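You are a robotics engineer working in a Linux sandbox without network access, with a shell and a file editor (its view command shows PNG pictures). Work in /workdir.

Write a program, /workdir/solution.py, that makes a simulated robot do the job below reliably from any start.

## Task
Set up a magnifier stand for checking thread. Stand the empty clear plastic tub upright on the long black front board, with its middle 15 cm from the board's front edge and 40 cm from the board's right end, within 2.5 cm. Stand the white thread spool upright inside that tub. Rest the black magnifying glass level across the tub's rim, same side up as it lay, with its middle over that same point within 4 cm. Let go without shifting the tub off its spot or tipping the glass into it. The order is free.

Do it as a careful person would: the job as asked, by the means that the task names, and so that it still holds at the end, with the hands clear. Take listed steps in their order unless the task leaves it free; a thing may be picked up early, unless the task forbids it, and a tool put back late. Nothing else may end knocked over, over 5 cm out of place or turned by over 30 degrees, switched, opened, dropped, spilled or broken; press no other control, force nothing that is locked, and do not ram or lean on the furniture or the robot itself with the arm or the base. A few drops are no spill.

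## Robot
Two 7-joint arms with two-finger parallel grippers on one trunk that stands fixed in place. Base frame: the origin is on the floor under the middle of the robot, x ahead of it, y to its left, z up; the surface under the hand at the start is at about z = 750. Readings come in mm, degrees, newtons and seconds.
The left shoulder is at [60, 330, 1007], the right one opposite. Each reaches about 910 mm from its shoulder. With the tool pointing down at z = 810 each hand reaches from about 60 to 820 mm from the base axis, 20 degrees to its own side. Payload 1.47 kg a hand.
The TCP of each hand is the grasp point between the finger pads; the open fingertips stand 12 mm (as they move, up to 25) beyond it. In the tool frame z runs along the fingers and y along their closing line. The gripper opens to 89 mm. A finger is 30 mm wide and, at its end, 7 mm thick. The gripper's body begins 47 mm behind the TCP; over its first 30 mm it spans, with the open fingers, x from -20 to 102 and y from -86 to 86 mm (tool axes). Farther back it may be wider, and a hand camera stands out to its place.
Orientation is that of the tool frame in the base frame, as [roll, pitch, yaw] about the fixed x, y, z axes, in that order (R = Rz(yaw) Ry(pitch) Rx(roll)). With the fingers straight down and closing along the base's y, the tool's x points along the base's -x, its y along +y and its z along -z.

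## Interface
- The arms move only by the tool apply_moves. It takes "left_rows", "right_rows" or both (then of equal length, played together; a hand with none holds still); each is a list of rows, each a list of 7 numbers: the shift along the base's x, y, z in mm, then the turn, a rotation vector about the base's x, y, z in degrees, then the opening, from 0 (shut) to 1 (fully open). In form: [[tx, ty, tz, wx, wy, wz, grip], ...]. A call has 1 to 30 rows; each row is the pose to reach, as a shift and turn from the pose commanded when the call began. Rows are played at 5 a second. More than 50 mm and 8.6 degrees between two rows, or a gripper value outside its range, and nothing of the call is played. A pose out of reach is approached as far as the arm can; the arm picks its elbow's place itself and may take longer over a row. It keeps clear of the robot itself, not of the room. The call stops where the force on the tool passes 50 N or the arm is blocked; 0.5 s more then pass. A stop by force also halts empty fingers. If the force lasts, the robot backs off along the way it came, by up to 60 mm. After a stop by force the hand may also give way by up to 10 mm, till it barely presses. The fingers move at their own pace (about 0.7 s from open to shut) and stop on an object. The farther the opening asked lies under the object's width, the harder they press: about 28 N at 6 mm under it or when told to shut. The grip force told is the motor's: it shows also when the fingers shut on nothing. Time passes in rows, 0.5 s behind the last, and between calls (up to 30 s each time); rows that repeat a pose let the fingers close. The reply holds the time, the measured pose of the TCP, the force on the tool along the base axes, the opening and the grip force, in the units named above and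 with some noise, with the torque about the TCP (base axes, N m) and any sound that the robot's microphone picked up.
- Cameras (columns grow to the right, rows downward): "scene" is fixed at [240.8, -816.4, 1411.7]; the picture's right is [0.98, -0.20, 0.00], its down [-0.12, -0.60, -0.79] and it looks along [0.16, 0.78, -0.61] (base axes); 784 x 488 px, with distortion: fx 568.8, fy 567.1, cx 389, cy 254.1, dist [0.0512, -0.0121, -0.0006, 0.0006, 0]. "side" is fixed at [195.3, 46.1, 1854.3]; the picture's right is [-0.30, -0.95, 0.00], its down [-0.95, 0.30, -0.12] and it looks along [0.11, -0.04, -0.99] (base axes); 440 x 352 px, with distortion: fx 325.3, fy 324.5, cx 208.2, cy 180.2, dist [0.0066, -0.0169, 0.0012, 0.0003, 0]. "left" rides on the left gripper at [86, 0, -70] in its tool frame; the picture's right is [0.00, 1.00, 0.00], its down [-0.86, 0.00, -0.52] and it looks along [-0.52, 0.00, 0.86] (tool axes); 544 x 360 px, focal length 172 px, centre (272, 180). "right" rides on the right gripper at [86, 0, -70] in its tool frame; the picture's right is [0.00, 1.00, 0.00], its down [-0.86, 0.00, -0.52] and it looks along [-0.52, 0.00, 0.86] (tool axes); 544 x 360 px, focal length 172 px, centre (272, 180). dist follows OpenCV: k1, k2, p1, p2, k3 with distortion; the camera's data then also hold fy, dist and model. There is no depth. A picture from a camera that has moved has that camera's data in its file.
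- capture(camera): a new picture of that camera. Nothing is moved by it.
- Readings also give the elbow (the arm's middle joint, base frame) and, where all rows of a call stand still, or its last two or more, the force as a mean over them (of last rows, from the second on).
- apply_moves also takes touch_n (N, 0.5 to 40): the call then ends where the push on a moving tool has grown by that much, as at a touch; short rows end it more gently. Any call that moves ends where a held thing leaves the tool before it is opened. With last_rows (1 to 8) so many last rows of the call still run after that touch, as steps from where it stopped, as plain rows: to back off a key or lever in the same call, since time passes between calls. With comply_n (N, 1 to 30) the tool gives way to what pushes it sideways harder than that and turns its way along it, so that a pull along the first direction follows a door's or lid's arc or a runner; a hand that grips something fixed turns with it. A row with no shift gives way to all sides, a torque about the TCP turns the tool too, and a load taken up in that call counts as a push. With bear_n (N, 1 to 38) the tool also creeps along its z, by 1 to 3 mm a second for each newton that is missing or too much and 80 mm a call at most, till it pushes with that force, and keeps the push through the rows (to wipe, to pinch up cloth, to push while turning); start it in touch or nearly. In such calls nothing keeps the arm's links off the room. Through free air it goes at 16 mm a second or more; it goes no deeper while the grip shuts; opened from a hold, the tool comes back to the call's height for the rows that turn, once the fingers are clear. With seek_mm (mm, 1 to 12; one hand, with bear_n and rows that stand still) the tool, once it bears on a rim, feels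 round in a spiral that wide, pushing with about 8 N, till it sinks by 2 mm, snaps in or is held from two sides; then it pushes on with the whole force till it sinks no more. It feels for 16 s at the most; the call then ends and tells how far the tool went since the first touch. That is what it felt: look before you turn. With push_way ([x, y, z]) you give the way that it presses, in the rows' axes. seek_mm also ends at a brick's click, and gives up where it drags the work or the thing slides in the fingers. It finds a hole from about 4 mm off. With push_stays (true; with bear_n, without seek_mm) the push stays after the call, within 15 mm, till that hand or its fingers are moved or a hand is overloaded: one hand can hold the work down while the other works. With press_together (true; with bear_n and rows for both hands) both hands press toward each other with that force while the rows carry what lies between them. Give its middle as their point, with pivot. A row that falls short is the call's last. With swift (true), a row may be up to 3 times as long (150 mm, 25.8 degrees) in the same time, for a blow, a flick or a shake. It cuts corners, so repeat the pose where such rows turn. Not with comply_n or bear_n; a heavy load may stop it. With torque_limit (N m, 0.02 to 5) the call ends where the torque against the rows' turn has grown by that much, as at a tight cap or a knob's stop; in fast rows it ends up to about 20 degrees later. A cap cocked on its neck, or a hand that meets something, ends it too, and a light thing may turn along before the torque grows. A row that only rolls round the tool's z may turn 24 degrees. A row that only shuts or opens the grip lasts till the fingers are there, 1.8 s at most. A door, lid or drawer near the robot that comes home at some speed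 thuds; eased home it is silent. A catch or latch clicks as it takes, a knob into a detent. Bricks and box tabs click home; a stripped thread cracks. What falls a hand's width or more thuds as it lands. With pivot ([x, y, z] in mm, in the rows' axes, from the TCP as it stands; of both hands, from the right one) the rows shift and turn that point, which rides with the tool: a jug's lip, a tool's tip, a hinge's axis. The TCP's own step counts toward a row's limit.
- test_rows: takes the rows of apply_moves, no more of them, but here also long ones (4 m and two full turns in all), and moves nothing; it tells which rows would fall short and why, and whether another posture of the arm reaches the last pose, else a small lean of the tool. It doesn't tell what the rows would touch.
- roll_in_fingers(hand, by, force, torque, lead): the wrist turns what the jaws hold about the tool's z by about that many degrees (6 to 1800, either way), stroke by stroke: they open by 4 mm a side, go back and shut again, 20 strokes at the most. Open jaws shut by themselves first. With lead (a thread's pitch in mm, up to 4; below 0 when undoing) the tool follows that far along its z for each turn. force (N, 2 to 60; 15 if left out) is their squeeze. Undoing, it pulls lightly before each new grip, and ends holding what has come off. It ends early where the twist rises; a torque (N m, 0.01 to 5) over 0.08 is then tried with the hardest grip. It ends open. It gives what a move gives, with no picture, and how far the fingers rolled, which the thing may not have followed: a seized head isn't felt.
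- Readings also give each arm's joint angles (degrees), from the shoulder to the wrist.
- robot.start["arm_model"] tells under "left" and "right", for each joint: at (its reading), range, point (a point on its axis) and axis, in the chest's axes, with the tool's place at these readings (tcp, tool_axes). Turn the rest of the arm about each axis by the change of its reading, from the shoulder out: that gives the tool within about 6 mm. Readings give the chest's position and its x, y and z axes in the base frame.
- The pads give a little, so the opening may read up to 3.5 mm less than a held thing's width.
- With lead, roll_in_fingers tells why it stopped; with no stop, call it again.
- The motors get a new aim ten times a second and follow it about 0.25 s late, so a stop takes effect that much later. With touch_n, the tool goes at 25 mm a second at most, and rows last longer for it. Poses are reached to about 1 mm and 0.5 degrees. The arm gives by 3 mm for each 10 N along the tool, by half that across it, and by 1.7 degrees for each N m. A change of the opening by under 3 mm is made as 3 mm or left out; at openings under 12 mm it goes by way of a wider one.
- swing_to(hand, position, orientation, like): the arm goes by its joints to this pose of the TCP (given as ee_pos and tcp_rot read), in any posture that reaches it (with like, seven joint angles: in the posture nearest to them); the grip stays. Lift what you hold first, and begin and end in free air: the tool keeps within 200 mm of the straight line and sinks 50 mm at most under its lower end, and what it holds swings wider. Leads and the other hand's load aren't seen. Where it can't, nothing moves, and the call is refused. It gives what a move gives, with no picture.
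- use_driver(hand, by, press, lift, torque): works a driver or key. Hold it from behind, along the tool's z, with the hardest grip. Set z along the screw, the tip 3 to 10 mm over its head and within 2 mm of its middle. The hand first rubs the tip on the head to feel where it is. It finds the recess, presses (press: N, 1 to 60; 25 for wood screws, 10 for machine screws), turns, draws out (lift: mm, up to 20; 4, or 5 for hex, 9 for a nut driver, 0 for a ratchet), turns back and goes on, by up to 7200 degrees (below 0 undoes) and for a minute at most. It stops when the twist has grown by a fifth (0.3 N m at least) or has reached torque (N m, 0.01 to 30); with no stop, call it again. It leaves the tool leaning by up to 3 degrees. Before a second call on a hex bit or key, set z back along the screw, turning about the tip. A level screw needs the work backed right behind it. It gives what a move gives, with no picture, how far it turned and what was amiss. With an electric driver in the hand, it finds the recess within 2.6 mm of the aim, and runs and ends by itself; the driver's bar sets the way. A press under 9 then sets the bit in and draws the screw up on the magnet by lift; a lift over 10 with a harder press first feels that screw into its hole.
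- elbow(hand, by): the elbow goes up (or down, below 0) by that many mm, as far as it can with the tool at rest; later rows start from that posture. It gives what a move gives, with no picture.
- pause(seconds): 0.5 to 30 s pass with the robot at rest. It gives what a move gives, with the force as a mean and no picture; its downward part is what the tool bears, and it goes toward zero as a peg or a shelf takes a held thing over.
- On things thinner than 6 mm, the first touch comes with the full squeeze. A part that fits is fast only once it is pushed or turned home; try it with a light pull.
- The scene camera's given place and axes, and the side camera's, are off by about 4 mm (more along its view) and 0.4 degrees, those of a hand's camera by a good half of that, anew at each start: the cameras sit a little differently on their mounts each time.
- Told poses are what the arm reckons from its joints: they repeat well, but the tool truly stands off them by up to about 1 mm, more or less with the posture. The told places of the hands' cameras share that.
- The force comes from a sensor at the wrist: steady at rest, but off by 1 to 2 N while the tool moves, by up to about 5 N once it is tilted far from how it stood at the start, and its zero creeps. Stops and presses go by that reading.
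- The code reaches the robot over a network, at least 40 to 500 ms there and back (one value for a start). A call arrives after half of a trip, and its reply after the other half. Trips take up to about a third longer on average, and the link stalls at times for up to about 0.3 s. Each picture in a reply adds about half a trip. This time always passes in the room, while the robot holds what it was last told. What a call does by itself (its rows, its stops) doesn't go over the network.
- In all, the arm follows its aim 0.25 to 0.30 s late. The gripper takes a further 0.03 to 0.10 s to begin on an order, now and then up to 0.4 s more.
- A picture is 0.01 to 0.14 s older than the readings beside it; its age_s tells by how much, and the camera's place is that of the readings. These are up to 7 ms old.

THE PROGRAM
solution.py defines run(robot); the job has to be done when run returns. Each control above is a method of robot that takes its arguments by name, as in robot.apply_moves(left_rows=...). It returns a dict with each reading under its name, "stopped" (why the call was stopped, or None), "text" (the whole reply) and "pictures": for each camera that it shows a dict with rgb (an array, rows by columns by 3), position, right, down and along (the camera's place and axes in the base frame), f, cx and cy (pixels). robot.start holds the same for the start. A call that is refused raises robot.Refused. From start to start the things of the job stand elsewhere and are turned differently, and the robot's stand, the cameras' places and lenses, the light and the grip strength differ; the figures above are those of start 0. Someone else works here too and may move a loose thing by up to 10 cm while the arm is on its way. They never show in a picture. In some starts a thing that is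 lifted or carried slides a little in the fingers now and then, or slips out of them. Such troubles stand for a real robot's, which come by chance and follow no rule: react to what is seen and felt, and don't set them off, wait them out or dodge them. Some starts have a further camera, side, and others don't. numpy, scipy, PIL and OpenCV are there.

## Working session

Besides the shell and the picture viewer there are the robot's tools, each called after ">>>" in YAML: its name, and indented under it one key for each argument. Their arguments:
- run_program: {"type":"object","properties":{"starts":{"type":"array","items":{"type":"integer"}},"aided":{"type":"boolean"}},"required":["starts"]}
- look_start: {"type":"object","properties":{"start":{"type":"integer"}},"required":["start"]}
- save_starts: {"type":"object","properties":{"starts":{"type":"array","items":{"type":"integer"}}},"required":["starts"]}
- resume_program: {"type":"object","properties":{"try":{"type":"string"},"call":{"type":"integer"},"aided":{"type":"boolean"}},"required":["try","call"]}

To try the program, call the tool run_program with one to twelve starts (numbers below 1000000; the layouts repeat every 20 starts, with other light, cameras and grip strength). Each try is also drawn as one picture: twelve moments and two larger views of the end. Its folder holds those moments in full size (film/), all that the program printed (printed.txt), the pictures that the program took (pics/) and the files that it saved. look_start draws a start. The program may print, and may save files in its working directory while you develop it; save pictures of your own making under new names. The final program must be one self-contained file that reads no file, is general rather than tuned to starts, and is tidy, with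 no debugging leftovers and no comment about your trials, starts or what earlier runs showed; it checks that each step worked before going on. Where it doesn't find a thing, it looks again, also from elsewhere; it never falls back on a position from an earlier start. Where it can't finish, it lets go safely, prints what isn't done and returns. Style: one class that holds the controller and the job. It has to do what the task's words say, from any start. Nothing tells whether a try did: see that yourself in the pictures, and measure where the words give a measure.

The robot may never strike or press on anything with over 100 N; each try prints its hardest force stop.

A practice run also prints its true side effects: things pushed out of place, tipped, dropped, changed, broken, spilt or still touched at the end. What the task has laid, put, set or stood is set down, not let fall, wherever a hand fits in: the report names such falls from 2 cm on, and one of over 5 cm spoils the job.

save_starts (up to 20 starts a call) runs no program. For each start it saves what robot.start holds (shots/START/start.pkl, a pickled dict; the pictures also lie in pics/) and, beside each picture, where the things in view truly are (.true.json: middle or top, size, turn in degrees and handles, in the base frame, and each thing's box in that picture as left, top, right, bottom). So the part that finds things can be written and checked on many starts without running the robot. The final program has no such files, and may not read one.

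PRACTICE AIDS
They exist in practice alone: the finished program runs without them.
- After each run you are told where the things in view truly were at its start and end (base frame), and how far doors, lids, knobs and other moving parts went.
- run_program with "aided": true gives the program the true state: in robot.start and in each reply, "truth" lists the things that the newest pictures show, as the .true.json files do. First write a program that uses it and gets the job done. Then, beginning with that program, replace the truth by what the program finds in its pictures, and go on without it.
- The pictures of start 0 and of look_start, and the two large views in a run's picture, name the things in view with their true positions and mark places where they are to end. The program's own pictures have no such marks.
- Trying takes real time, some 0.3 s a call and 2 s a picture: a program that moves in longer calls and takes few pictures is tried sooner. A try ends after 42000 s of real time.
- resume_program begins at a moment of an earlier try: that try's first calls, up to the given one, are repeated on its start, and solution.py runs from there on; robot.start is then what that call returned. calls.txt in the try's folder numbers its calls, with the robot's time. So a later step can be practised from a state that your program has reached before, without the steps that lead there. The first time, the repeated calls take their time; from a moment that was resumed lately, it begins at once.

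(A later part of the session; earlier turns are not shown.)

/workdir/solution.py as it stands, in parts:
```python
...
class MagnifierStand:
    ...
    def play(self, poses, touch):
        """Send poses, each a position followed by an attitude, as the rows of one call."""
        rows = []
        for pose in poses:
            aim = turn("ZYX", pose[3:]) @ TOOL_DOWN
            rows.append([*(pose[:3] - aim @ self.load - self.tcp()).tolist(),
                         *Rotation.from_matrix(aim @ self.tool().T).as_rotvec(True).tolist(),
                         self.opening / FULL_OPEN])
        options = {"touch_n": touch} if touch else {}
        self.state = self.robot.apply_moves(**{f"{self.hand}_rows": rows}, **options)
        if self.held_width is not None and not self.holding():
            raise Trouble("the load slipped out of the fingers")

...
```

View /workdir/chk115.png

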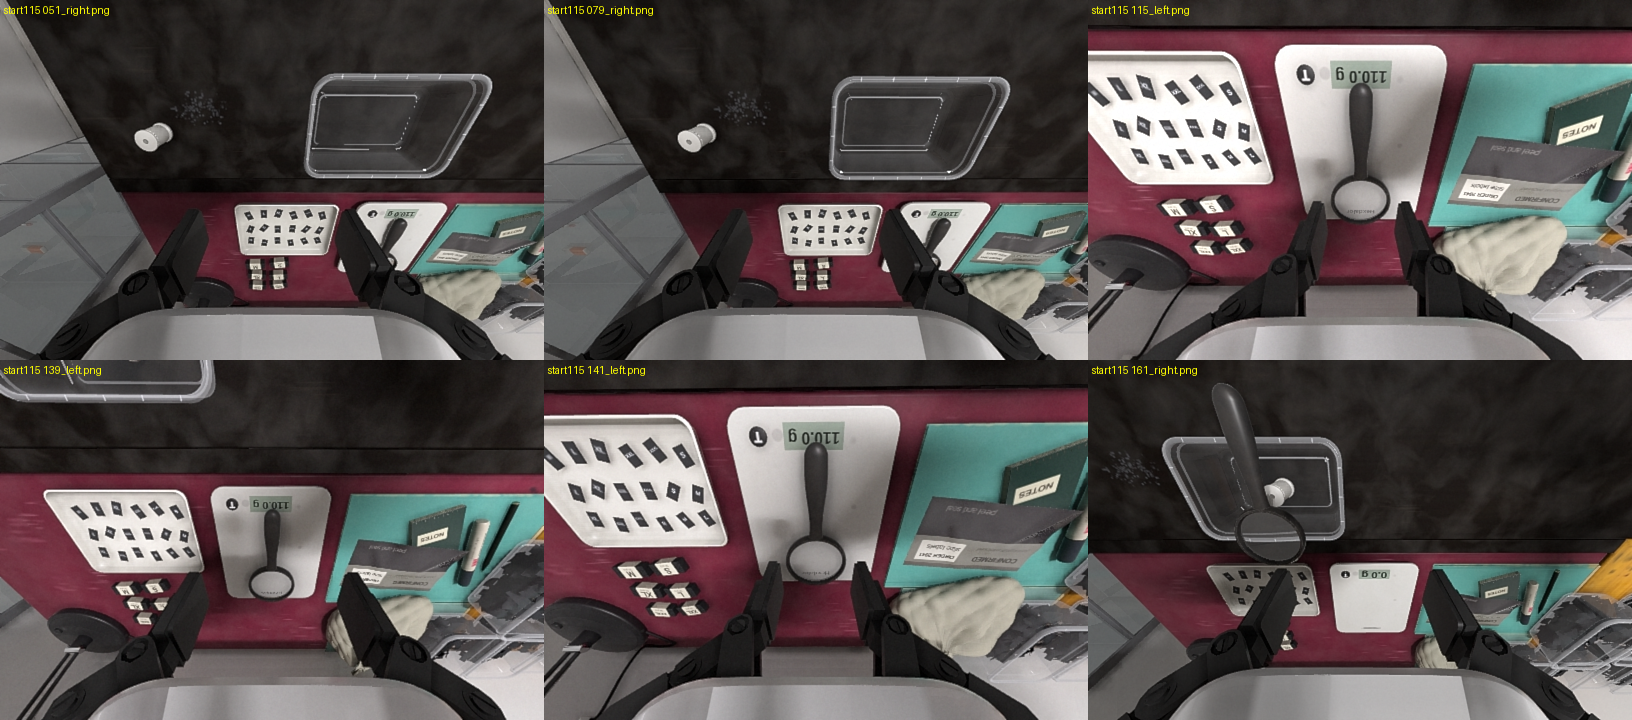

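View /workdir/ends110.png

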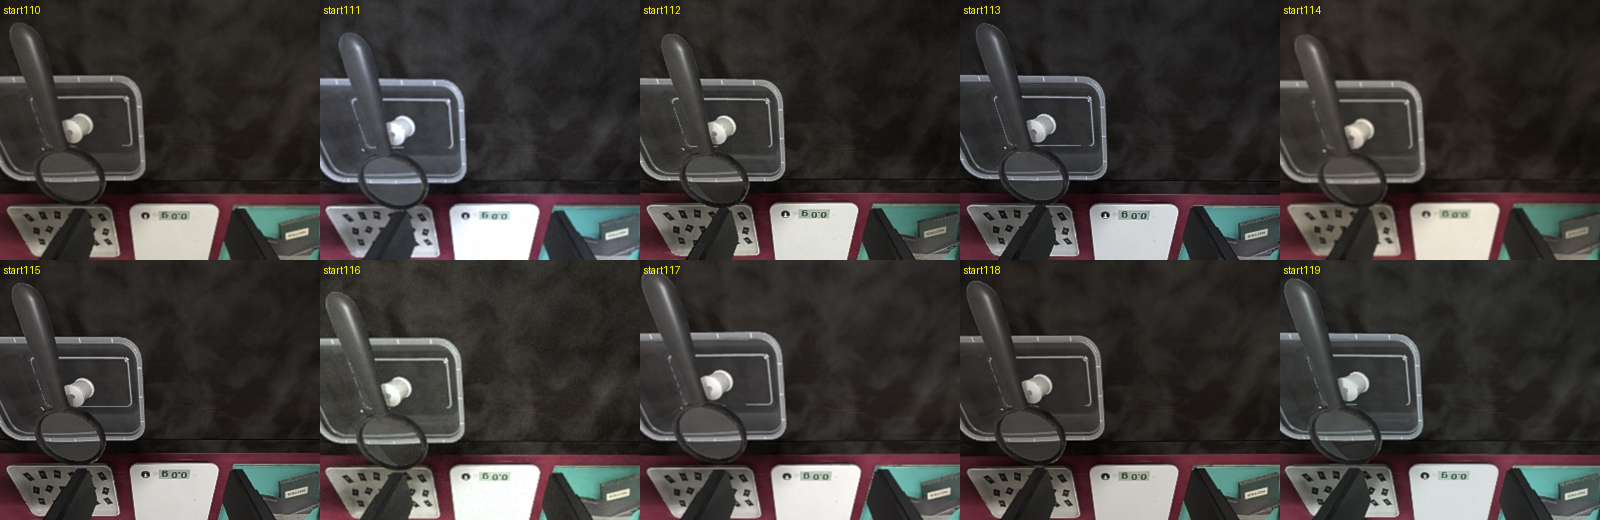

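>>> run_program:
  starts: [120,121,122,123,124,125,126,127,128,129]
  aided: false

```text
start 120: the program ran to its end; ended at 224 s after 87 calls; force stops 0; side effects: none; picture: runs/019_start120/film.png
truly, at the start (base frame, mm): weighing tub middle [415.0, 314.0, 783.0], turned 0.0 degrees; dark front board top [375.0, 405.0, 750.0], turned -90.0 degrees; thread spool middle [428.0, -414.0, 771.0], turned 74.0 degrees; empty tub top [415.0, 314.0, 754.0], turned 0.0 degrees; magnifying glass middle [670.0, 100.0, 772.0], turned 0.0 degrees; kitchen scale tare button middle [569.0, 45.0, 764.0], slid to -0.0 (shut 0.0, open 2.0); size label middle [588.0, -195.0, 749.0], turned 20.0 degrees; size label middle [582.0, -165.0, 749.0], turned 0.0 degrees; size label middle [581.0, -135.0, 749.0], turned -16.0 degrees; size label middle [586.0, -104.0, 749.0], turned 21.0 degrees; size label middle [627.0, -195.0, 749.0], turned -21.0 degrees; size label middle [622.0, -165.0, 749.0], turned -34.0 degrees; size label middle [581.0, -75.0, 749.0], turned 26.0 degrees; size label middle [626.0, -136.0, 749.0], turned 1.0 degrees; sorting tray middle [625.0, -120.0, 753.0], turned -90.0 degrees; size label middle [625.0, -104.0, 749.0], turned -2.0 degrees
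truly, at the end (base frame, mm): weighing tub middle [398.0, -39.0, 783.0], turned 0.0 degrees; dark front board top [375.0, 405.0, 750.0], turned -90.0 degrees; thread spool middle [400.0, -38.0, 775.0], turned 99.0 degrees; empty tub top [398.0, -39.0, 754.0], turned 0.0 degrees; magnifying glass middle [399.0, -35.0, 825.0], turned 0.0 degrees; pen middle [637.0, 480.0, 753.0], turned 14.0 degrees; marker middle [656.0, 445.0, 759.0], turned -70.0 degrees; notebook middle [635.0, 373.0, 754.0], turned -158.0 degrees; ledger middle [677.0, 384.0, 747.0], turned -90.0 degrees; size label middle [588.0, -195.0, 749.0], turned 20.0 degrees; marker cap middle [710.0, 464.0, 759.0], turned -70.0 degrees; S and M label tub middle [712.0, 565.0, 790.0], turned -93.0 degrees; plastic mailer middle [698.0, 337.0, 753.0], its own corners [[651.0, 436.0, 761.0], [634.0, 248.0, 750.0], [744.0, 238.0, 750.0], [760.0, 427.0, 750.0]], 100% lying open; size label middle [582.0, -165.0, 749.0], turned 0.0 degrees; size label middle [627.0, -195.0, 749.0], turned -21.0 degrees
truly, parts that move: kitchen scale tare button slides from 0 (shut) to 2 (open) mm: -0 at the start, -0 to -0 on the way, -0 at the end
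The magnifier stand is set up.

start 121: the program ran to its end; ended at 201 s after 98 calls; force stops 0; side effects: none; picture: runs/019_start121/film.png
truly, at the start (base frame, mm): weighing tub middle [379.0, 333.0, 783.0], turned 0.0 degrees; dark front board top [325.0, 405.0, 750.0], turned -90.0 degrees; thread spool middle [447.0, -354.0, 771.0], turned -19.0 degrees; empty tub top [379.0, 333.0, 754.0], turned 0.0 degrees; magnifying glass middle [620.0, 100.0, 772.0], turned 0.0 degrees; size label middle [532.0, -165.0, 749.0], turned 0.0 degrees; size label middle [531.0, -135.0, 749.0], turned -16.0 degrees; size label middle [538.0, -195.0, 749.0], turned 20.0 degrees; size label middle [536.0, -104.0, 749.0], turned 21.0 degrees; kitchen scale tare button middle [519.0, 45.0, 764.0], slid to -0.0 (shut 0.0, open 2.0); size label middle [531.0, -75.0, 749.0], turned 26.0 degrees; size label middle [572.0, -165.0, 749.0], turned -34.0 degrees; size label middle [577.0, -195.0, 749.0], turned -21.0 degrees; size label middle [576.0, -136.0, 749.0], turned 1.0 degrees; sorting tray middle [575.0, -120.0, 753.0], turned -90.0 degrees; size label middle [575.0, -104.0, 749.0], turned -2.0 degrees
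truly, at the end (base frame, mm): weighing tub middle [350.0, -37.0, 783.0], turned 0.0 degrees; dark front board top [325.0, 405.0, 750.0], turned -90.0 degrees; thread spool middle [350.0, -35.0, 775.0], turned -11.0 degrees; empty tub top [350.0, -37.0, 754.0], turned 0.0 degrees; magnifying glass middle [353.0, -37.0, 825.0], turned -1.0 degrees; pen middle [587.0, 480.0, 753.0], turned 14.0 degrees; marker middle [606.0, 445.0, 759.0], turned -70.0 degrees; notebook middle [585.0, 373.0, 754.0], turned -158.0 degrees; ledger middle [627.0, 384.0, 747.0], turned -90.0 degrees; marker cap middle [660.0, 464.0, 759.0], turned -70.0 degrees; S and M label tub middle [662.0, 565.0, 790.0], turned -93.0 degrees; plastic mailer middle [648.0, 337.0, 753.0], its own corners [[601.0, 436.0, 761.0], [584.0, 248.0, 750.0], [694.0, 238.0, 750.0], [710.0, 427.0, 750.0]], 100% lying open; size label middle [538.0, -195.0, 749.0], turned 20.0 degrees; size label middle [532.0, -165.0, 749.0], turned 0.0 degrees; size label middle [577.0, -195.0, 749.0], turned -21.0 degrees; size label middle [572.0, -165.0, 749.0], turned -34.0 degrees
truly, parts that move: kitchen scale tare button slides from 0 (shut) to 2 (open) mm: -0 at the start, -0 to -0 on the way, -0 at the end
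The magnifier stand is set up.

start 122: the program ran to its end; ended at 170 s after 85 calls; force stops 0; side effects: none; picture: runs/019_start122/film.png
truly, at the start (base frame, mm): weighing tub middle [432.0, 208.0, 783.0], turned 0.0 degrees; dark front board top [425.0, 355.0, 750.0], turned -90.0 degrees; thread spool middle [544.0, -238.0, 771.0], turned 180.0 degrees; empty tub top [432.0, 208.0, 754.0], turned 0.0 degrees; magnifying glass middle [720.0, 50.0, 772.0], turned 0.0 degrees; size label middle [631.0, -185.0, 749.0], turned -16.0 degrees; kitchen scale tare button middle [619.0, -5.0, 764.0], slid to -0.0 (shut 0.0, open 2.0); size label middle [632.0, -215.0, 749.0], turned 0.0 degrees; size label middle [636.0, -154.0, 749.0], turned 21.0 degrees; size label middle [631.0, -125.0, 749.0], turned 26.0 degrees; size label middle [638.0, -245.0, 749.0], turned 20.0 degrees; size label middle [637.0, -95.0, 749.0], turned 19.0 degrees; size label middle [672.0, -215.0, 749.0], turned -34.0 degrees; size label middle [676.0, -186.0, 749.0], turned 1.0 degrees; sorting tray middle [675.0, -170.0, 753.0], turned -90.0 degrees; size label middle [675.0, -154.0, 749.0], turned -2.0 degrees
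truly, at the end (base frame, mm): weighing tub middle [453.0, -85.0, 783.0], turned 0.0 degrees; dark front board top [425.0, 355.0, 750.0], turned -90.0 degrees; thread spool middle [453.0, -85.0, 775.0], turned -178.0 degrees; empty tub top [453.0, -85.0, 754.0], turned 0.0 degrees; magnifying glass middle [454.0, -85.0, 825.0], turned 1.0 degrees; pen middle [687.0, 430.0, 753.0], turned 14.0 degrees; marker middle [706.0, 395.0, 759.0], turned -70.0 degrees; size label middle [638.0, -245.0, 749.0], turned 20.0 degrees; notebook middle [685.0, 323.0, 754.0], turned -158.0 degrees; size label middle [632.0, -215.0, 749.0], turned 0.0 degrees
truly, parts that move: kitchen scale tare button slides from 0 (shut) to 2 (open) mm: -0 at the start, -0 to -0 on the way, -0 at the end
The magnifier stand is set up.

start 123: the program ran to its end; ended at 289 s after 129 calls; force stops 0; side effects: none; picture: runs/019_start123/film.png
truly, at the start (base frame, mm): weighing tub middle [408.0, 364.0, 783.0], turned 0.0 degrees; dark front board top [375.0, 355.0, 750.0], turned -90.0 degrees; thread spool middle [355.0, -272.0, 771.0], turned 53.0 degrees; empty tub top [408.0, 364.0, 754.0], turned 0.0 degrees; magnifying glass middle [670.0, 50.0, 772.0], turned 0.0 degrees; size label middle [588.0, -245.0, 749.0], turned 20.0 degrees; size label middle [627.0, -245.0, 749.0], turned -21.0 degrees; size label middle [582.0, -215.0, 749.0], turned 0.0 degrees; size label middle [622.0, -215.0, 749.0], turned -34.0 degrees; size label middle [663.0, -245.0, 749.0], turned -8.0 degrees; size label middle [581.0, -185.0, 749.0], turned -16.0 degrees; size label middle [626.0, -186.0, 749.0], turned 1.0 degrees; size label middle [671.0, -215.0, 749.0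], turned -10.0 degrees; sorting tray middle [625.0, -170.0, 753.0], turned -90.0 degrees; size label middle [586.0, -154.0, 749.0], turned 21.0 degrees; size label middle [663.0, -186.0, 749.0], turned 3.0 degrees
truly, at the end (base frame, mm): weighing tub middle [401.0, -86.0, 783.0], turned 1.0 degrees; dark front board top [375.0, 355.0, 750.0], turned -90.0 degrees; thread spool middle [400.0, -85.0, 775.0], turned 53.0 degrees; empty tub top [401.0, -86.0, 754.0], turned 1.0 degrees; magnifying glass middle [405.0, -85.0, 825.0], turned -1.0 degrees; pen middle [637.0, 430.0, 753.0], turned 14.0 degrees; marker middle [656.0, 395.0, 759.0], turned -70.0 degrees; notebook middle [635.0, 323.0, 754.0], turned -158.0 degrees; size label middle [588.0, -245.0, 749.0], turned 20.0 degrees; size label middle [582.0, -215.0, 749.0], turned 0.0 degrees; S and M label tub middle [712.0, 515.0, 790.0], turned -93.0 degrees; size label middle [627.0, -245.0, 749.0], turned -21.0 degrees; ledger middle [677.0, 334.0, 747.0], turned -90.0 degrees; size label middle [581.0, -185.0, 749.0], turned -16.0 degrees; marker cap middle [710.0, 414.0, 759.0], turned -70.0 degrees; size label middle [622.0, -215.0, 749.0], turned -34.0 degrees
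truly, parts that move: kitchen scale tare button slides from 0 (shut) to 2 (open) mm: -0 at the start, -0 to -0 on the way, -0 at the end
Trouble: the load slipped out of the fingers.
The magnifier stand is set up.

start 124: the program ran to its end; ended at 180 s after 85 calls; force stops 0; side effects: none; picture: runs/019_start124/film.png
truly, at the start (base frame, mm): weighing tub middle [421.0, 316.0, 783.0], turned 0.0 degrees; dark front board top [375.0, 455.0, 750.0], turned -90.0 degrees; thread spool middle [299.0, -256.0, 771.0], turned 137.0 degrees; empty tub top [421.0, 316.0, 754.0], turned 0.0 degrees; magnifying glass middle [670.0, 150.0, 772.0], turned 0.0 degrees; size label middle [588.0, -145.0, 749.0], turned 20.0 degrees; size label middle [582.0, -115.0, 749.0], turned 0.0 degrees; size label middle [581.0, -85.0, 749.0], turned -16.0 degrees; size label middle [586.0, -54.0, 749.0], turned 21.0 degrees; size label middle [627.0, -145.0, 749.0], turned -21.0 degrees; size label middle [622.0, -115.0, 749.0], turned -34.0 degrees; size label middle [581.0, -25.0, 749.0], turned 26.0 degrees; size label middle [626.0, -86.0, 749.0], turned 1.0 degrees; sorting tray middle [625.0, -70.0, 753.0], turned -90.0 degrees; size label middle [625.0, -54.0, 749.0], turned -2.0 degrees; kitchen scale tare button middle [569.0, 95.0, 764.0], slid to -0.0 (shut 0.0, open 2.0)
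truly, at the end (base frame, mm): weighing tub middle [397.0, 11.0, 783.0], turned 0.0 degrees; dark front board top [375.0, 455.0, 750.0], turned -90.0 degrees; thread spool middle [397.0, 10.0, 775.0], turned 136.0 degrees; empty tub top [397.0, 11.0, 754.0], turned 0.0 degrees; magnifying glass middle [399.0, 11.0, 825.0], turned 2.0 degrees; notebook middle [635.0, 423.0, 754.0], turned -158.0 degrees; pen middle [637.0, 530.0, 753.0], turned 14.0 degrees; marker middle [656.0, 495.0, 759.0], turned -70.0 degrees; ledger middle [677.0, 434.0, 747.0], turned -90.0 degrees; plastic mailer middle [698.0, 387.0, 753.0], its own corners [[651.0, 486.0, 761.0], [634.0, 298.0, 750.0], [744.0, 288.0, 750.0], [760.0, 477.0, 750.0]], 100% lying open; marker cap middle [710.0, 514.0, 759.0], turned -70.0 degrees; S and M label tub middle [712.0, 615.0, 790.0], turned -93.0 degrees
truly, parts that move: kitchen scale tare button slides from 0 (shut) to 2 (open) mm: -0 at the start, -0 to -0 on the way, -0 at the end
The magnifier stand is set up.

start 125: the program ran to its end; ended at 244 s after 118 calls; force stops 0; side effects: none; picture: runs/019_start125/film.png
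truly, at the start (base frame, mm): weighing tub middle [447.0, 467.0, 783.0], turned 0.0 degrees; dark front board top [425.0, 455.0, 750.0], turned -90.0 degrees; thread spool middle [547.0, -162.0, 771.0], turned -179.0 degrees; empty tub top [447.0, 467.0, 754.0], turned 0.0 degrees; magnifying glass middle [720.0, 150.0, 772.0], turned 0.0 degrees; kitchen scale tare button middle [619.0, 95.0, 764.0], slid to -0.0 (shut 0.0, open 2.0); size label middle [631.0, -85.0, 749.0], turned -16.0 degrees; size label middle [632.0, -115.0, 749.0], turned 0.0 degrees; size label middle [636.0, -54.0, 749.0], turned 21.0 degrees; size label middle [631.0, -24.0, 749.0], turned 26.0 degrees; size label middle [638.0, -145.0, 749.0], turned 20.0 degrees; size label middle [637.0, 5.0, 749.0], turned 19.0 degrees; tape roll middle [770.0, 195.0, 1327.0], turned -71.0 degrees; tape roll middle [770.0, 310.0, 1327.0], turned -94.0 degrees; size label middle [672.0, -115.0, 749.0], turned -34.0 degrees; size label middle [676.0, -86.0, 749.0], turned 1.0 degrees
truly, at the end (base frame, mm): weighing tub middle [452.0, 9.0, 783.0], turned 0.0 degrees; dark front board top [425.0, 455.0, 750.0], turned -90.0 degrees; thread spool middle [453.0, 9.0, 775.0], turned -179.0 degrees; empty tub top [452.0, 9.0, 754.0], turned 0.0 degrees; magnifying glass middle [456.0, 8.0, 825.0], turned -1.0 degrees; notebook middle [685.0, 423.0, 754.0], turned -158.0 degrees; pen middle [687.0, 530.0, 753.0], turned 14.0 degrees; marker middle [706.0, 495.0, 759.0], turned -70.0 degrees; ledger middle [726.0, 434.0, 747.0], turned -90.0 degrees
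truly, parts that move: kitchen scale tare button slides from 0 (shut) to 2 (open) mm: -0 at the start, -0 to -0 on the way, -0 at the end
The magnifier stand is set up.

start 126: the program ran to its end; ended at 204 s after 86 calls; force stops 0; side effects: none; picture: runs/019_start126/film.png
truly, at the start (base frame, mm): weighing tub middle [531.0, 335.0, 783.0], turned 0.0 degrees; dark front board top [425.0, 405.0, 750.0], turned -90.0 degrees; thread spool middle [499.0, -384.0, 771.0], turned -70.0 degrees; empty tub top [531.0, 335.0, 754.0], turned 0.0 degrees; magnifying glass middle [720.0, 100.0, 772.0], turned 0.0 degrees; size label middle [631.0, -135.0, 749.0], turned -16.0 degrees; size label middle [632.0, -165.0, 749.0], turned 0.0 degrees; size label middle [636.0, -104.0, 749.0], turned 21.0 degrees; size label middle [638.0, -195.0, 749.0], turned 20.0 degrees; size label middle [631.0, -75.0, 749.0], turned 26.0 degrees; size label middle [637.0, -45.0, 749.0], turned 19.0 degrees; kitchen scale tare button middle [619.0, 45.0, 764.0], slid to -0.0 (shut 0.0, open 2.0); size label middle [672.0, -165.0, 749.0], turned -34.0 degrees; size label middle [676.0, -136.0, 749.0], turned 1.0 degrees; sorting tray middle [675.0, -120.0, 753.0], turned -90.0 degrees; size label middle [675.0, -104.0, 749.0], turned -2.0 degrees
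truly, at the end (base frame, mm): weighing tub middle [451.0, -46.0, 783.0], turned 0.0 degrees; dark front board top [425.0, 405.0, 750.0], turned -90.0 degrees; thread spool middle [451.0, -48.0, 775.0], turned -50.0 degrees; empty tub top [451.0, -46.0, 754.0], turned 0.0 degrees; magnifying glass middle [451.0, -51.0, 825.0], turned -2.0 degrees; pen middle [687.0, 480.0, 753.0], turned 14.0 degrees; marker middle [706.0, 445.0, 759.0], turned -70.0 degrees; notebook middle [685.0, 373.0, 754.0], turned -158.0 degrees; ledger middle [727.0, 384.0, 747.0], turned -90.0 degrees
truly, parts that move: kitchen scale tare button slides from 0 (shut) to 2 (open) mm: -0 at the start, -0 to -0 on the way, -0 at the end
The magnifier stand is set up.

start 127: the program ran to its end; ended at 202 s after 94 calls; force stops 0; side effects: none; picture: runs/019_start127/film.png
truly, at the start (base frame, mm): weighing tub middle [406.0, 339.0, 783.0], turned 0.0 degrees; dark front board top [375.0, 455.0, 750.0], turned -90.0 degrees; thread spool middle [470.0, -206.0, 771.0], turned -121.0 degrees; empty tub top [406.0, 339.0, 754.0], turned 0.0 degrees; magnifying glass middle [670.0, 150.0, 772.0], turned 0.0 degrees; size label middle [581.0, -85.0, 749.0], turned -16.0 degrees; size label middle [582.0, -115.0, 749.0], turned 0.0 degrees; size label middle [586.0, -54.0, 749.0], turned 21.0 degrees; size label middle [581.0, -25.0, 749.0], turned 26.0 degrees; size label middle [588.0, -145.0, 749.0], turned 20.0 degrees; size label middle [587.0, 5.0, 749.0], turned 19.0 degrees; size label middle [622.0, -115.0, 749.0], turned -34.0 degrees; size label middle [626.0, -86.0, 749.0], turned 1.0 degrees; sorting tray middle [625.0, -70.0, 753.0], turned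 -90.0 degrees; size label middle [625.0, -54.0, 749.0], turned -2.0 degrees; size label middle [627.0, -145.0, 749.0], turned -21.0 degrees
truly, at the end (base frame, mm): weighing tub middle [401.0, 9.0, 783.0], turned 0.0 degrees; dark front board top [375.0, 455.0, 750.0], turned -90.0 degrees; thread spool middle [402.0, 9.0, 775.0], turned -122.0 degrees; empty tub top [401.0, 9.0, 754.0], turned 0.0 degrees; magnifying glass middle [402.0, 10.0, 825.0], turned 1.0 degrees; notebook middle [635.0, 423.0, 754.0], turned -158.0 degrees; pen middle [637.0, 530.0, 753.0], turned 14.0 degrees; marker middle [656.0, 495.0, 759.0], turned -70.0 degrees; ledger middle [677.0, 434.0, 747.0], turned -90.0 degrees; plastic mailer middle [698.0, 387.0, 753.0], its own corners [[651.0, 486.0, 761.0], [634.0, 298.0, 750.0], [744.0, 288.0, 750.0], [760.0, 477.0, 750.0]], 100% lying open; marker cap middle [710.0, 514.0, 759.0], turned -70.0 degrees; S and M label tub middle [712.0, 615.0, 790.0], turned -93.0 degrees
truly, parts that move: kitchen scale tare button slides from 0 (shut) to 2 (open) mm: -0 at the start, -0 to -0 on the way, -0 at the end
The magnifier stand is set up.

start 128: the program ran to its end; ended at 190 s after 85 calls; force stops 0; side effects: none; picture: runs/019_start128/film.png
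truly, at the start (base frame, mm): weighing tub middle [460.0, 216.0, 783.0], turned 0.0 degrees; dark front board top [375.0, 355.0, 750.0], turned -90.0 degrees; thread spool middle [360.0, -349.0, 771.0], turned -180.0 degrees; empty tub top [460.0, 216.0, 754.0], turned 0.0 degrees; magnifying glass middle [670.0, 50.0, 772.0], turned 0.0 degrees; size label middle [581.0, -185.0, 749.0], turned -16.0 degrees; size label middle [582.0, -215.0, 749.0], turned 0.0 degrees; size label middle [586.0, -154.0, 749.0], turned 21.0 degrees; size label middle [588.0, -245.0, 749.0], turned 20.0 degrees; size label middle [581.0, -125.0, 749.0], turned 26.0 degrees; size label middle [587.0, -95.0, 749.0], turned 19.0 degrees; size label middle [622.0, -215.0, 749.0], turned -34.0 degrees; size label middle [626.0, -186.0, 749.0], turned 1.0 degrees; sorting tray middle [625.0, -170.0, 753.0], turned -90.0 degrees; size label middle [625.0, -154.0, 749.0], turned -2.0 degrees; size label middle [627.0, -245.0, 749.0], turned -21.0 degrees
truly, at the end (base frame, mm): weighing tub middle [406.0, -91.0, 783.0], turned 0.0 degrees; dark front board top [375.0, 355.0, 750.0], turned -90.0 degrees; thread spool middle [406.0, -93.0, 775.0], turned -164.0 degrees; empty tub top [406.0, -91.0, 754.0], turned 0.0 degrees; magnifying glass middle [413.0, -91.0, 825.0], turned 0.0 degrees; pen middle [637.0, 430.0, 753.0], turned 14.0 degrees; marker middle [656.0, 395.0, 759.0], turned -70.0 degrees; notebook middle [635.0, 323.0, 754.0], turned -158.0 degrees; size label middle [588.0, -245.0, 749.0], turned 20.0 degrees; size label middle [582.0, -215.0, 749.0], turned 0.0 degrees; S and M label tub middle [712.0, 515.0, 790.0], turned -93.0 degrees; size label middle [627.0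, -245.0, 749.0], turned -21.0 degrees; ledger middle [677.0, 334.0, 747.0], turned -90.0 degrees; size label middle [581.0, -185.0, 749.0], turned -16.0 degrees; marker cap middle [710.0, 414.0, 759.0], turned -70.0 degrees; size label middle [622.0, -215.0, 749.0], turned -34.0 degrees
truly, parts that move: kitchen scale tare button slides from 0 (shut) to 2 (open) mm: -0 at the start, -0 to -0 on the way, -0 at the end
The magnifier stand is set up.

start 129: the program ran to its end; ended at 177 s after 85 calls; force stops 0; side effects: none; picture: runs/019_start129/film.png
truly, at the start (base frame, mm): weighing tub middle [385.0, 240.0, 783.0], turned 0.0 degrees; dark front board top [325.0, 355.0, 750.0], turned -90.0 degrees; thread spool middle [273.0, -321.0, 771.0], turned 64.0 degrees; empty tub top [385.0, 240.0, 754.0], turned 0.0 degrees; magnifying glass middle [620.0, 50.0, 772.0], turned 0.0 degrees; size label middle [531.0, -185.0, 749.0], turned -16.0 degrees; size label middle [532.0, -215.0, 749.0], turned 0.0 degrees; size label middle [536.0, -154.0, 749.0], turned 21.0 degrees; size label middle [538.0, -245.0, 749.0], turned 20.0 degrees; size label middle [531.0, -125.0, 749.0], turned 26.0 degrees; size label middle [572.0, -215.0, 749.0], turned -34.0 degrees; size label middle [537.0, -95.0, 749.0], turned 19.0 degrees; size label middle [576.0, -186.0, 749.0], turned 1.0 degrees; sorting tray middle [575.0, -170.0, 753.0], turned -90.0 degrees; size label middle [575.0, -154.0, 749.0], turned -2.0 degrees; size label middle [577.0, -245.0, 749.0], turned -21.0 degrees
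truly, at the end (base frame, mm): weighing tub middle [354.0, -93.0, 783.0], turned 0.0 degrees; dark front board top [325.0, 355.0, 750.0], turned -90.0 degrees; thread spool middle [354.0, -92.0, 775.0], turned 81.0 degrees; empty tub top [354.0, -93.0, 754.0], turned 0.0 degrees; magnifying glass middle [356.0, -92.0, 825.0], turned -1.0 degrees; pen middle [587.0, 430.0, 753.0], turned 14.0 degrees; marker middle [606.0, 395.0, 759.0], turned -70.0 degrees; notebook middle [585.0, 323.0, 754.0], turned -158.0 degrees; size label middle [538.0, -245.0, 749.0], turned 20.0 degrees; S and M label tub middle [662.0, 515.0, 790.0], turned -93.0 degrees; size label middle [532.0, -215.0, 749.0], turned 0.0 degrees; ledger middle [627.0, 334.0, 747.0], turned -90.0 degrees; marker cap middle [660.0, 414.0, 759.0], turned -70.0 degrees; size label middle [577.0, -245.0, 749.0], turned -21.0 degrees; size label middle [531.0, -185.0, 749.0], turned -16.0 degrees; size label middle [572.0, -215.0, 749.0], turned -34.0 degrees
truly, parts that move: kitchen scale tare button slides from 0 (shut) to 2 (open) mm: -0 at the start, -0 to -0 on the way, -0 at the end
The magnifier stand is set up.
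```

```bash
cd /workdir && python3 - <<'E'
from PIL import Image, ImageDraw
import glob
for s in (123,125):
    fs=[f for f in sorted(glob.glob(f'runs/019_start{s}/pics/*.png')) if not f.split('/')[-1].startswith('000')]
    fs=fs[4:]
    cols=6; w,h=326,216
    S=Image.new('RGB',(w*cols,h*(-(-len(fs)//cols))))
    for i,f in enumerate(fs):
        im=Image.open(f).convert('RGB').resize((w,h))
        ImageDraw.Draw(im).text((4,4),f.split('/')[-1],fill=(255,255,0))
        S.paste(im,((i%cols)*w,(i//cols)*h))
    S.save(f'chk{s}.png')
S=Image.new('RGB',(5*320,2*260))
for i,s in enumerate(range(120,130)):
    f=sorted(glob.glob(f'runs/019_start{s}/pics/*_right.png'))[-1]
    im=Image.open(f).convert('RGB').crop((60,0,380,260))
    ImageDraw.Draw(im).text((4,4),f'start{s}',fill=(255,255,0))
    S.paste(im,((i%5)*320,(i//5)*260))
S.save('ends120.png')
E
paste -sd' ' runs/019_start123/calls.txt | sed 's/apply_moves/mv/g; s/ s / /g'; for d in runs/018_start11? runs/019_start12?; do echo -n "$d $(ls $d/pics/*.png | wc -l) "; cmp -s $d/solution.py solution.py && echo same; done
```

```text
1 2.9 mv 2 5.8 swing_to 3 8.2 mv 4 10.6 swing_to 5 12.6 mv 6 12.8 capture 7 15.2 mv 8 15.4 capture 9 18.9 mv 10 19.2 capture 11 21.3 mv 12 21.5 capture 13 27.1 mv 14 28.6 swing_to 15 30.8 mv 16 31.0 capture 17 34.7 mv 18 34.9 capture 19 37.2 mv 20 37.4 capture 21 45.0 mv 22 45.2 capture 23 49.9 mv 24 50.1 capture 25 52.3 mv 26 56.5 mv 27 56.8 capture 28 58.7 mv 29 60.1 mv 30 65.5 mv 31 66.8 mv 32 68.0 mv 33 69.6 mv 34 71.2 mv 35 73.0 mv 36 77.4 mv 37 79.3 swing_to 38 81.6 mv 39 81.8 capture 40 83.9 mv 41 84.1 capture 42 94.9 mv 43 96.0 swing_to 44 99.7 mv 45 99.9 capture 46 104.7 mv 47 104.9 capture 48 107.1 mv 49 111.3 mv 50 111.5 capture 51 113.5 mv 52 114.9 mv 53 116.1 mv 54 118.6 mv 55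 120.2 mv 56 122.0 mv 57 123.0 mv 58 127.4 mv 59 128.8 swing_to 60 131.8 mv 61 132.1 capture 62 134.2 mv 63 134.4 capture 64 143.9 mv 65 144.1 capture 66 146.6 mv 67 146.8 capture 68 148.7 mv 69 152.9 mv 70 153.1 capture 71 155.9 mv 72 157.2 mv 73 162.4 mv 74 162.7 capture 75 164.4 mv 76 168.1 mv 77 169.5 mv 78 171.2 mv 79 172.3 mv 80 173.9 mv 81 174.1 capture 82 176.4 mv 83 176.6 capture 84 185.2 mv 85 187.2 swing_to 86 191.2 mv 87 191.4 capture 88 194.1 mv 89 194.3 capture 90 196.6 mv 91 200.8 mv 92 201.1 capture 93 203.0 mv 94 204.4 mv 95 206.3 mv 96 207.9 mv 97 209.7 mv 98 210.7 mv 99 214.8 mv 100 216.7 swing_to 101 218.9 mv 102 219.2 capture 103 221.4 mv 104 221.6 capture 105 231.8 mv 106 232.8 swing_to 107 236.4 mv 108 236.6 capture 109 240.5 mv 110 240.7 capture 111 243.8 mv 112 247.8 mv 113 248.1 capture 114 250.1 mv 115 251.4 mv 116 254.6 mv 117 259.4 mv 118 259.7 capture 119 262.7 mv 120 264.1 mv 121 265.9 mv 122 269.6 mv 123 270.6 swing_to 124 273.6 mv 125 273.9 capture 126 276.0 mv 127 276.2 capture 128 286.8 mv 129 288.7 swing_to
runs/018_start110 31 same
runs/018_start111 31 same
runs/018_start112 33 same
runs/018_start113 29 same
runs/018_start114 30 same
runs/018_start115 39 same
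runs/018_start116 28 same
runs/018_start117 28 same
runs/018_start118 28 same
runs/018_start119 31 same
runs/019_start120 28 same
runs/019_start121 33 same
runs/019_start122 28 same
runs/019_start123 38 same
runs/019_start124 28 same
runs/019_start125 36 same
runs/019_start126 28 same
runs/019_start127 31 same
runs/019_start128 28 same
runs/019_start129 28 same
```

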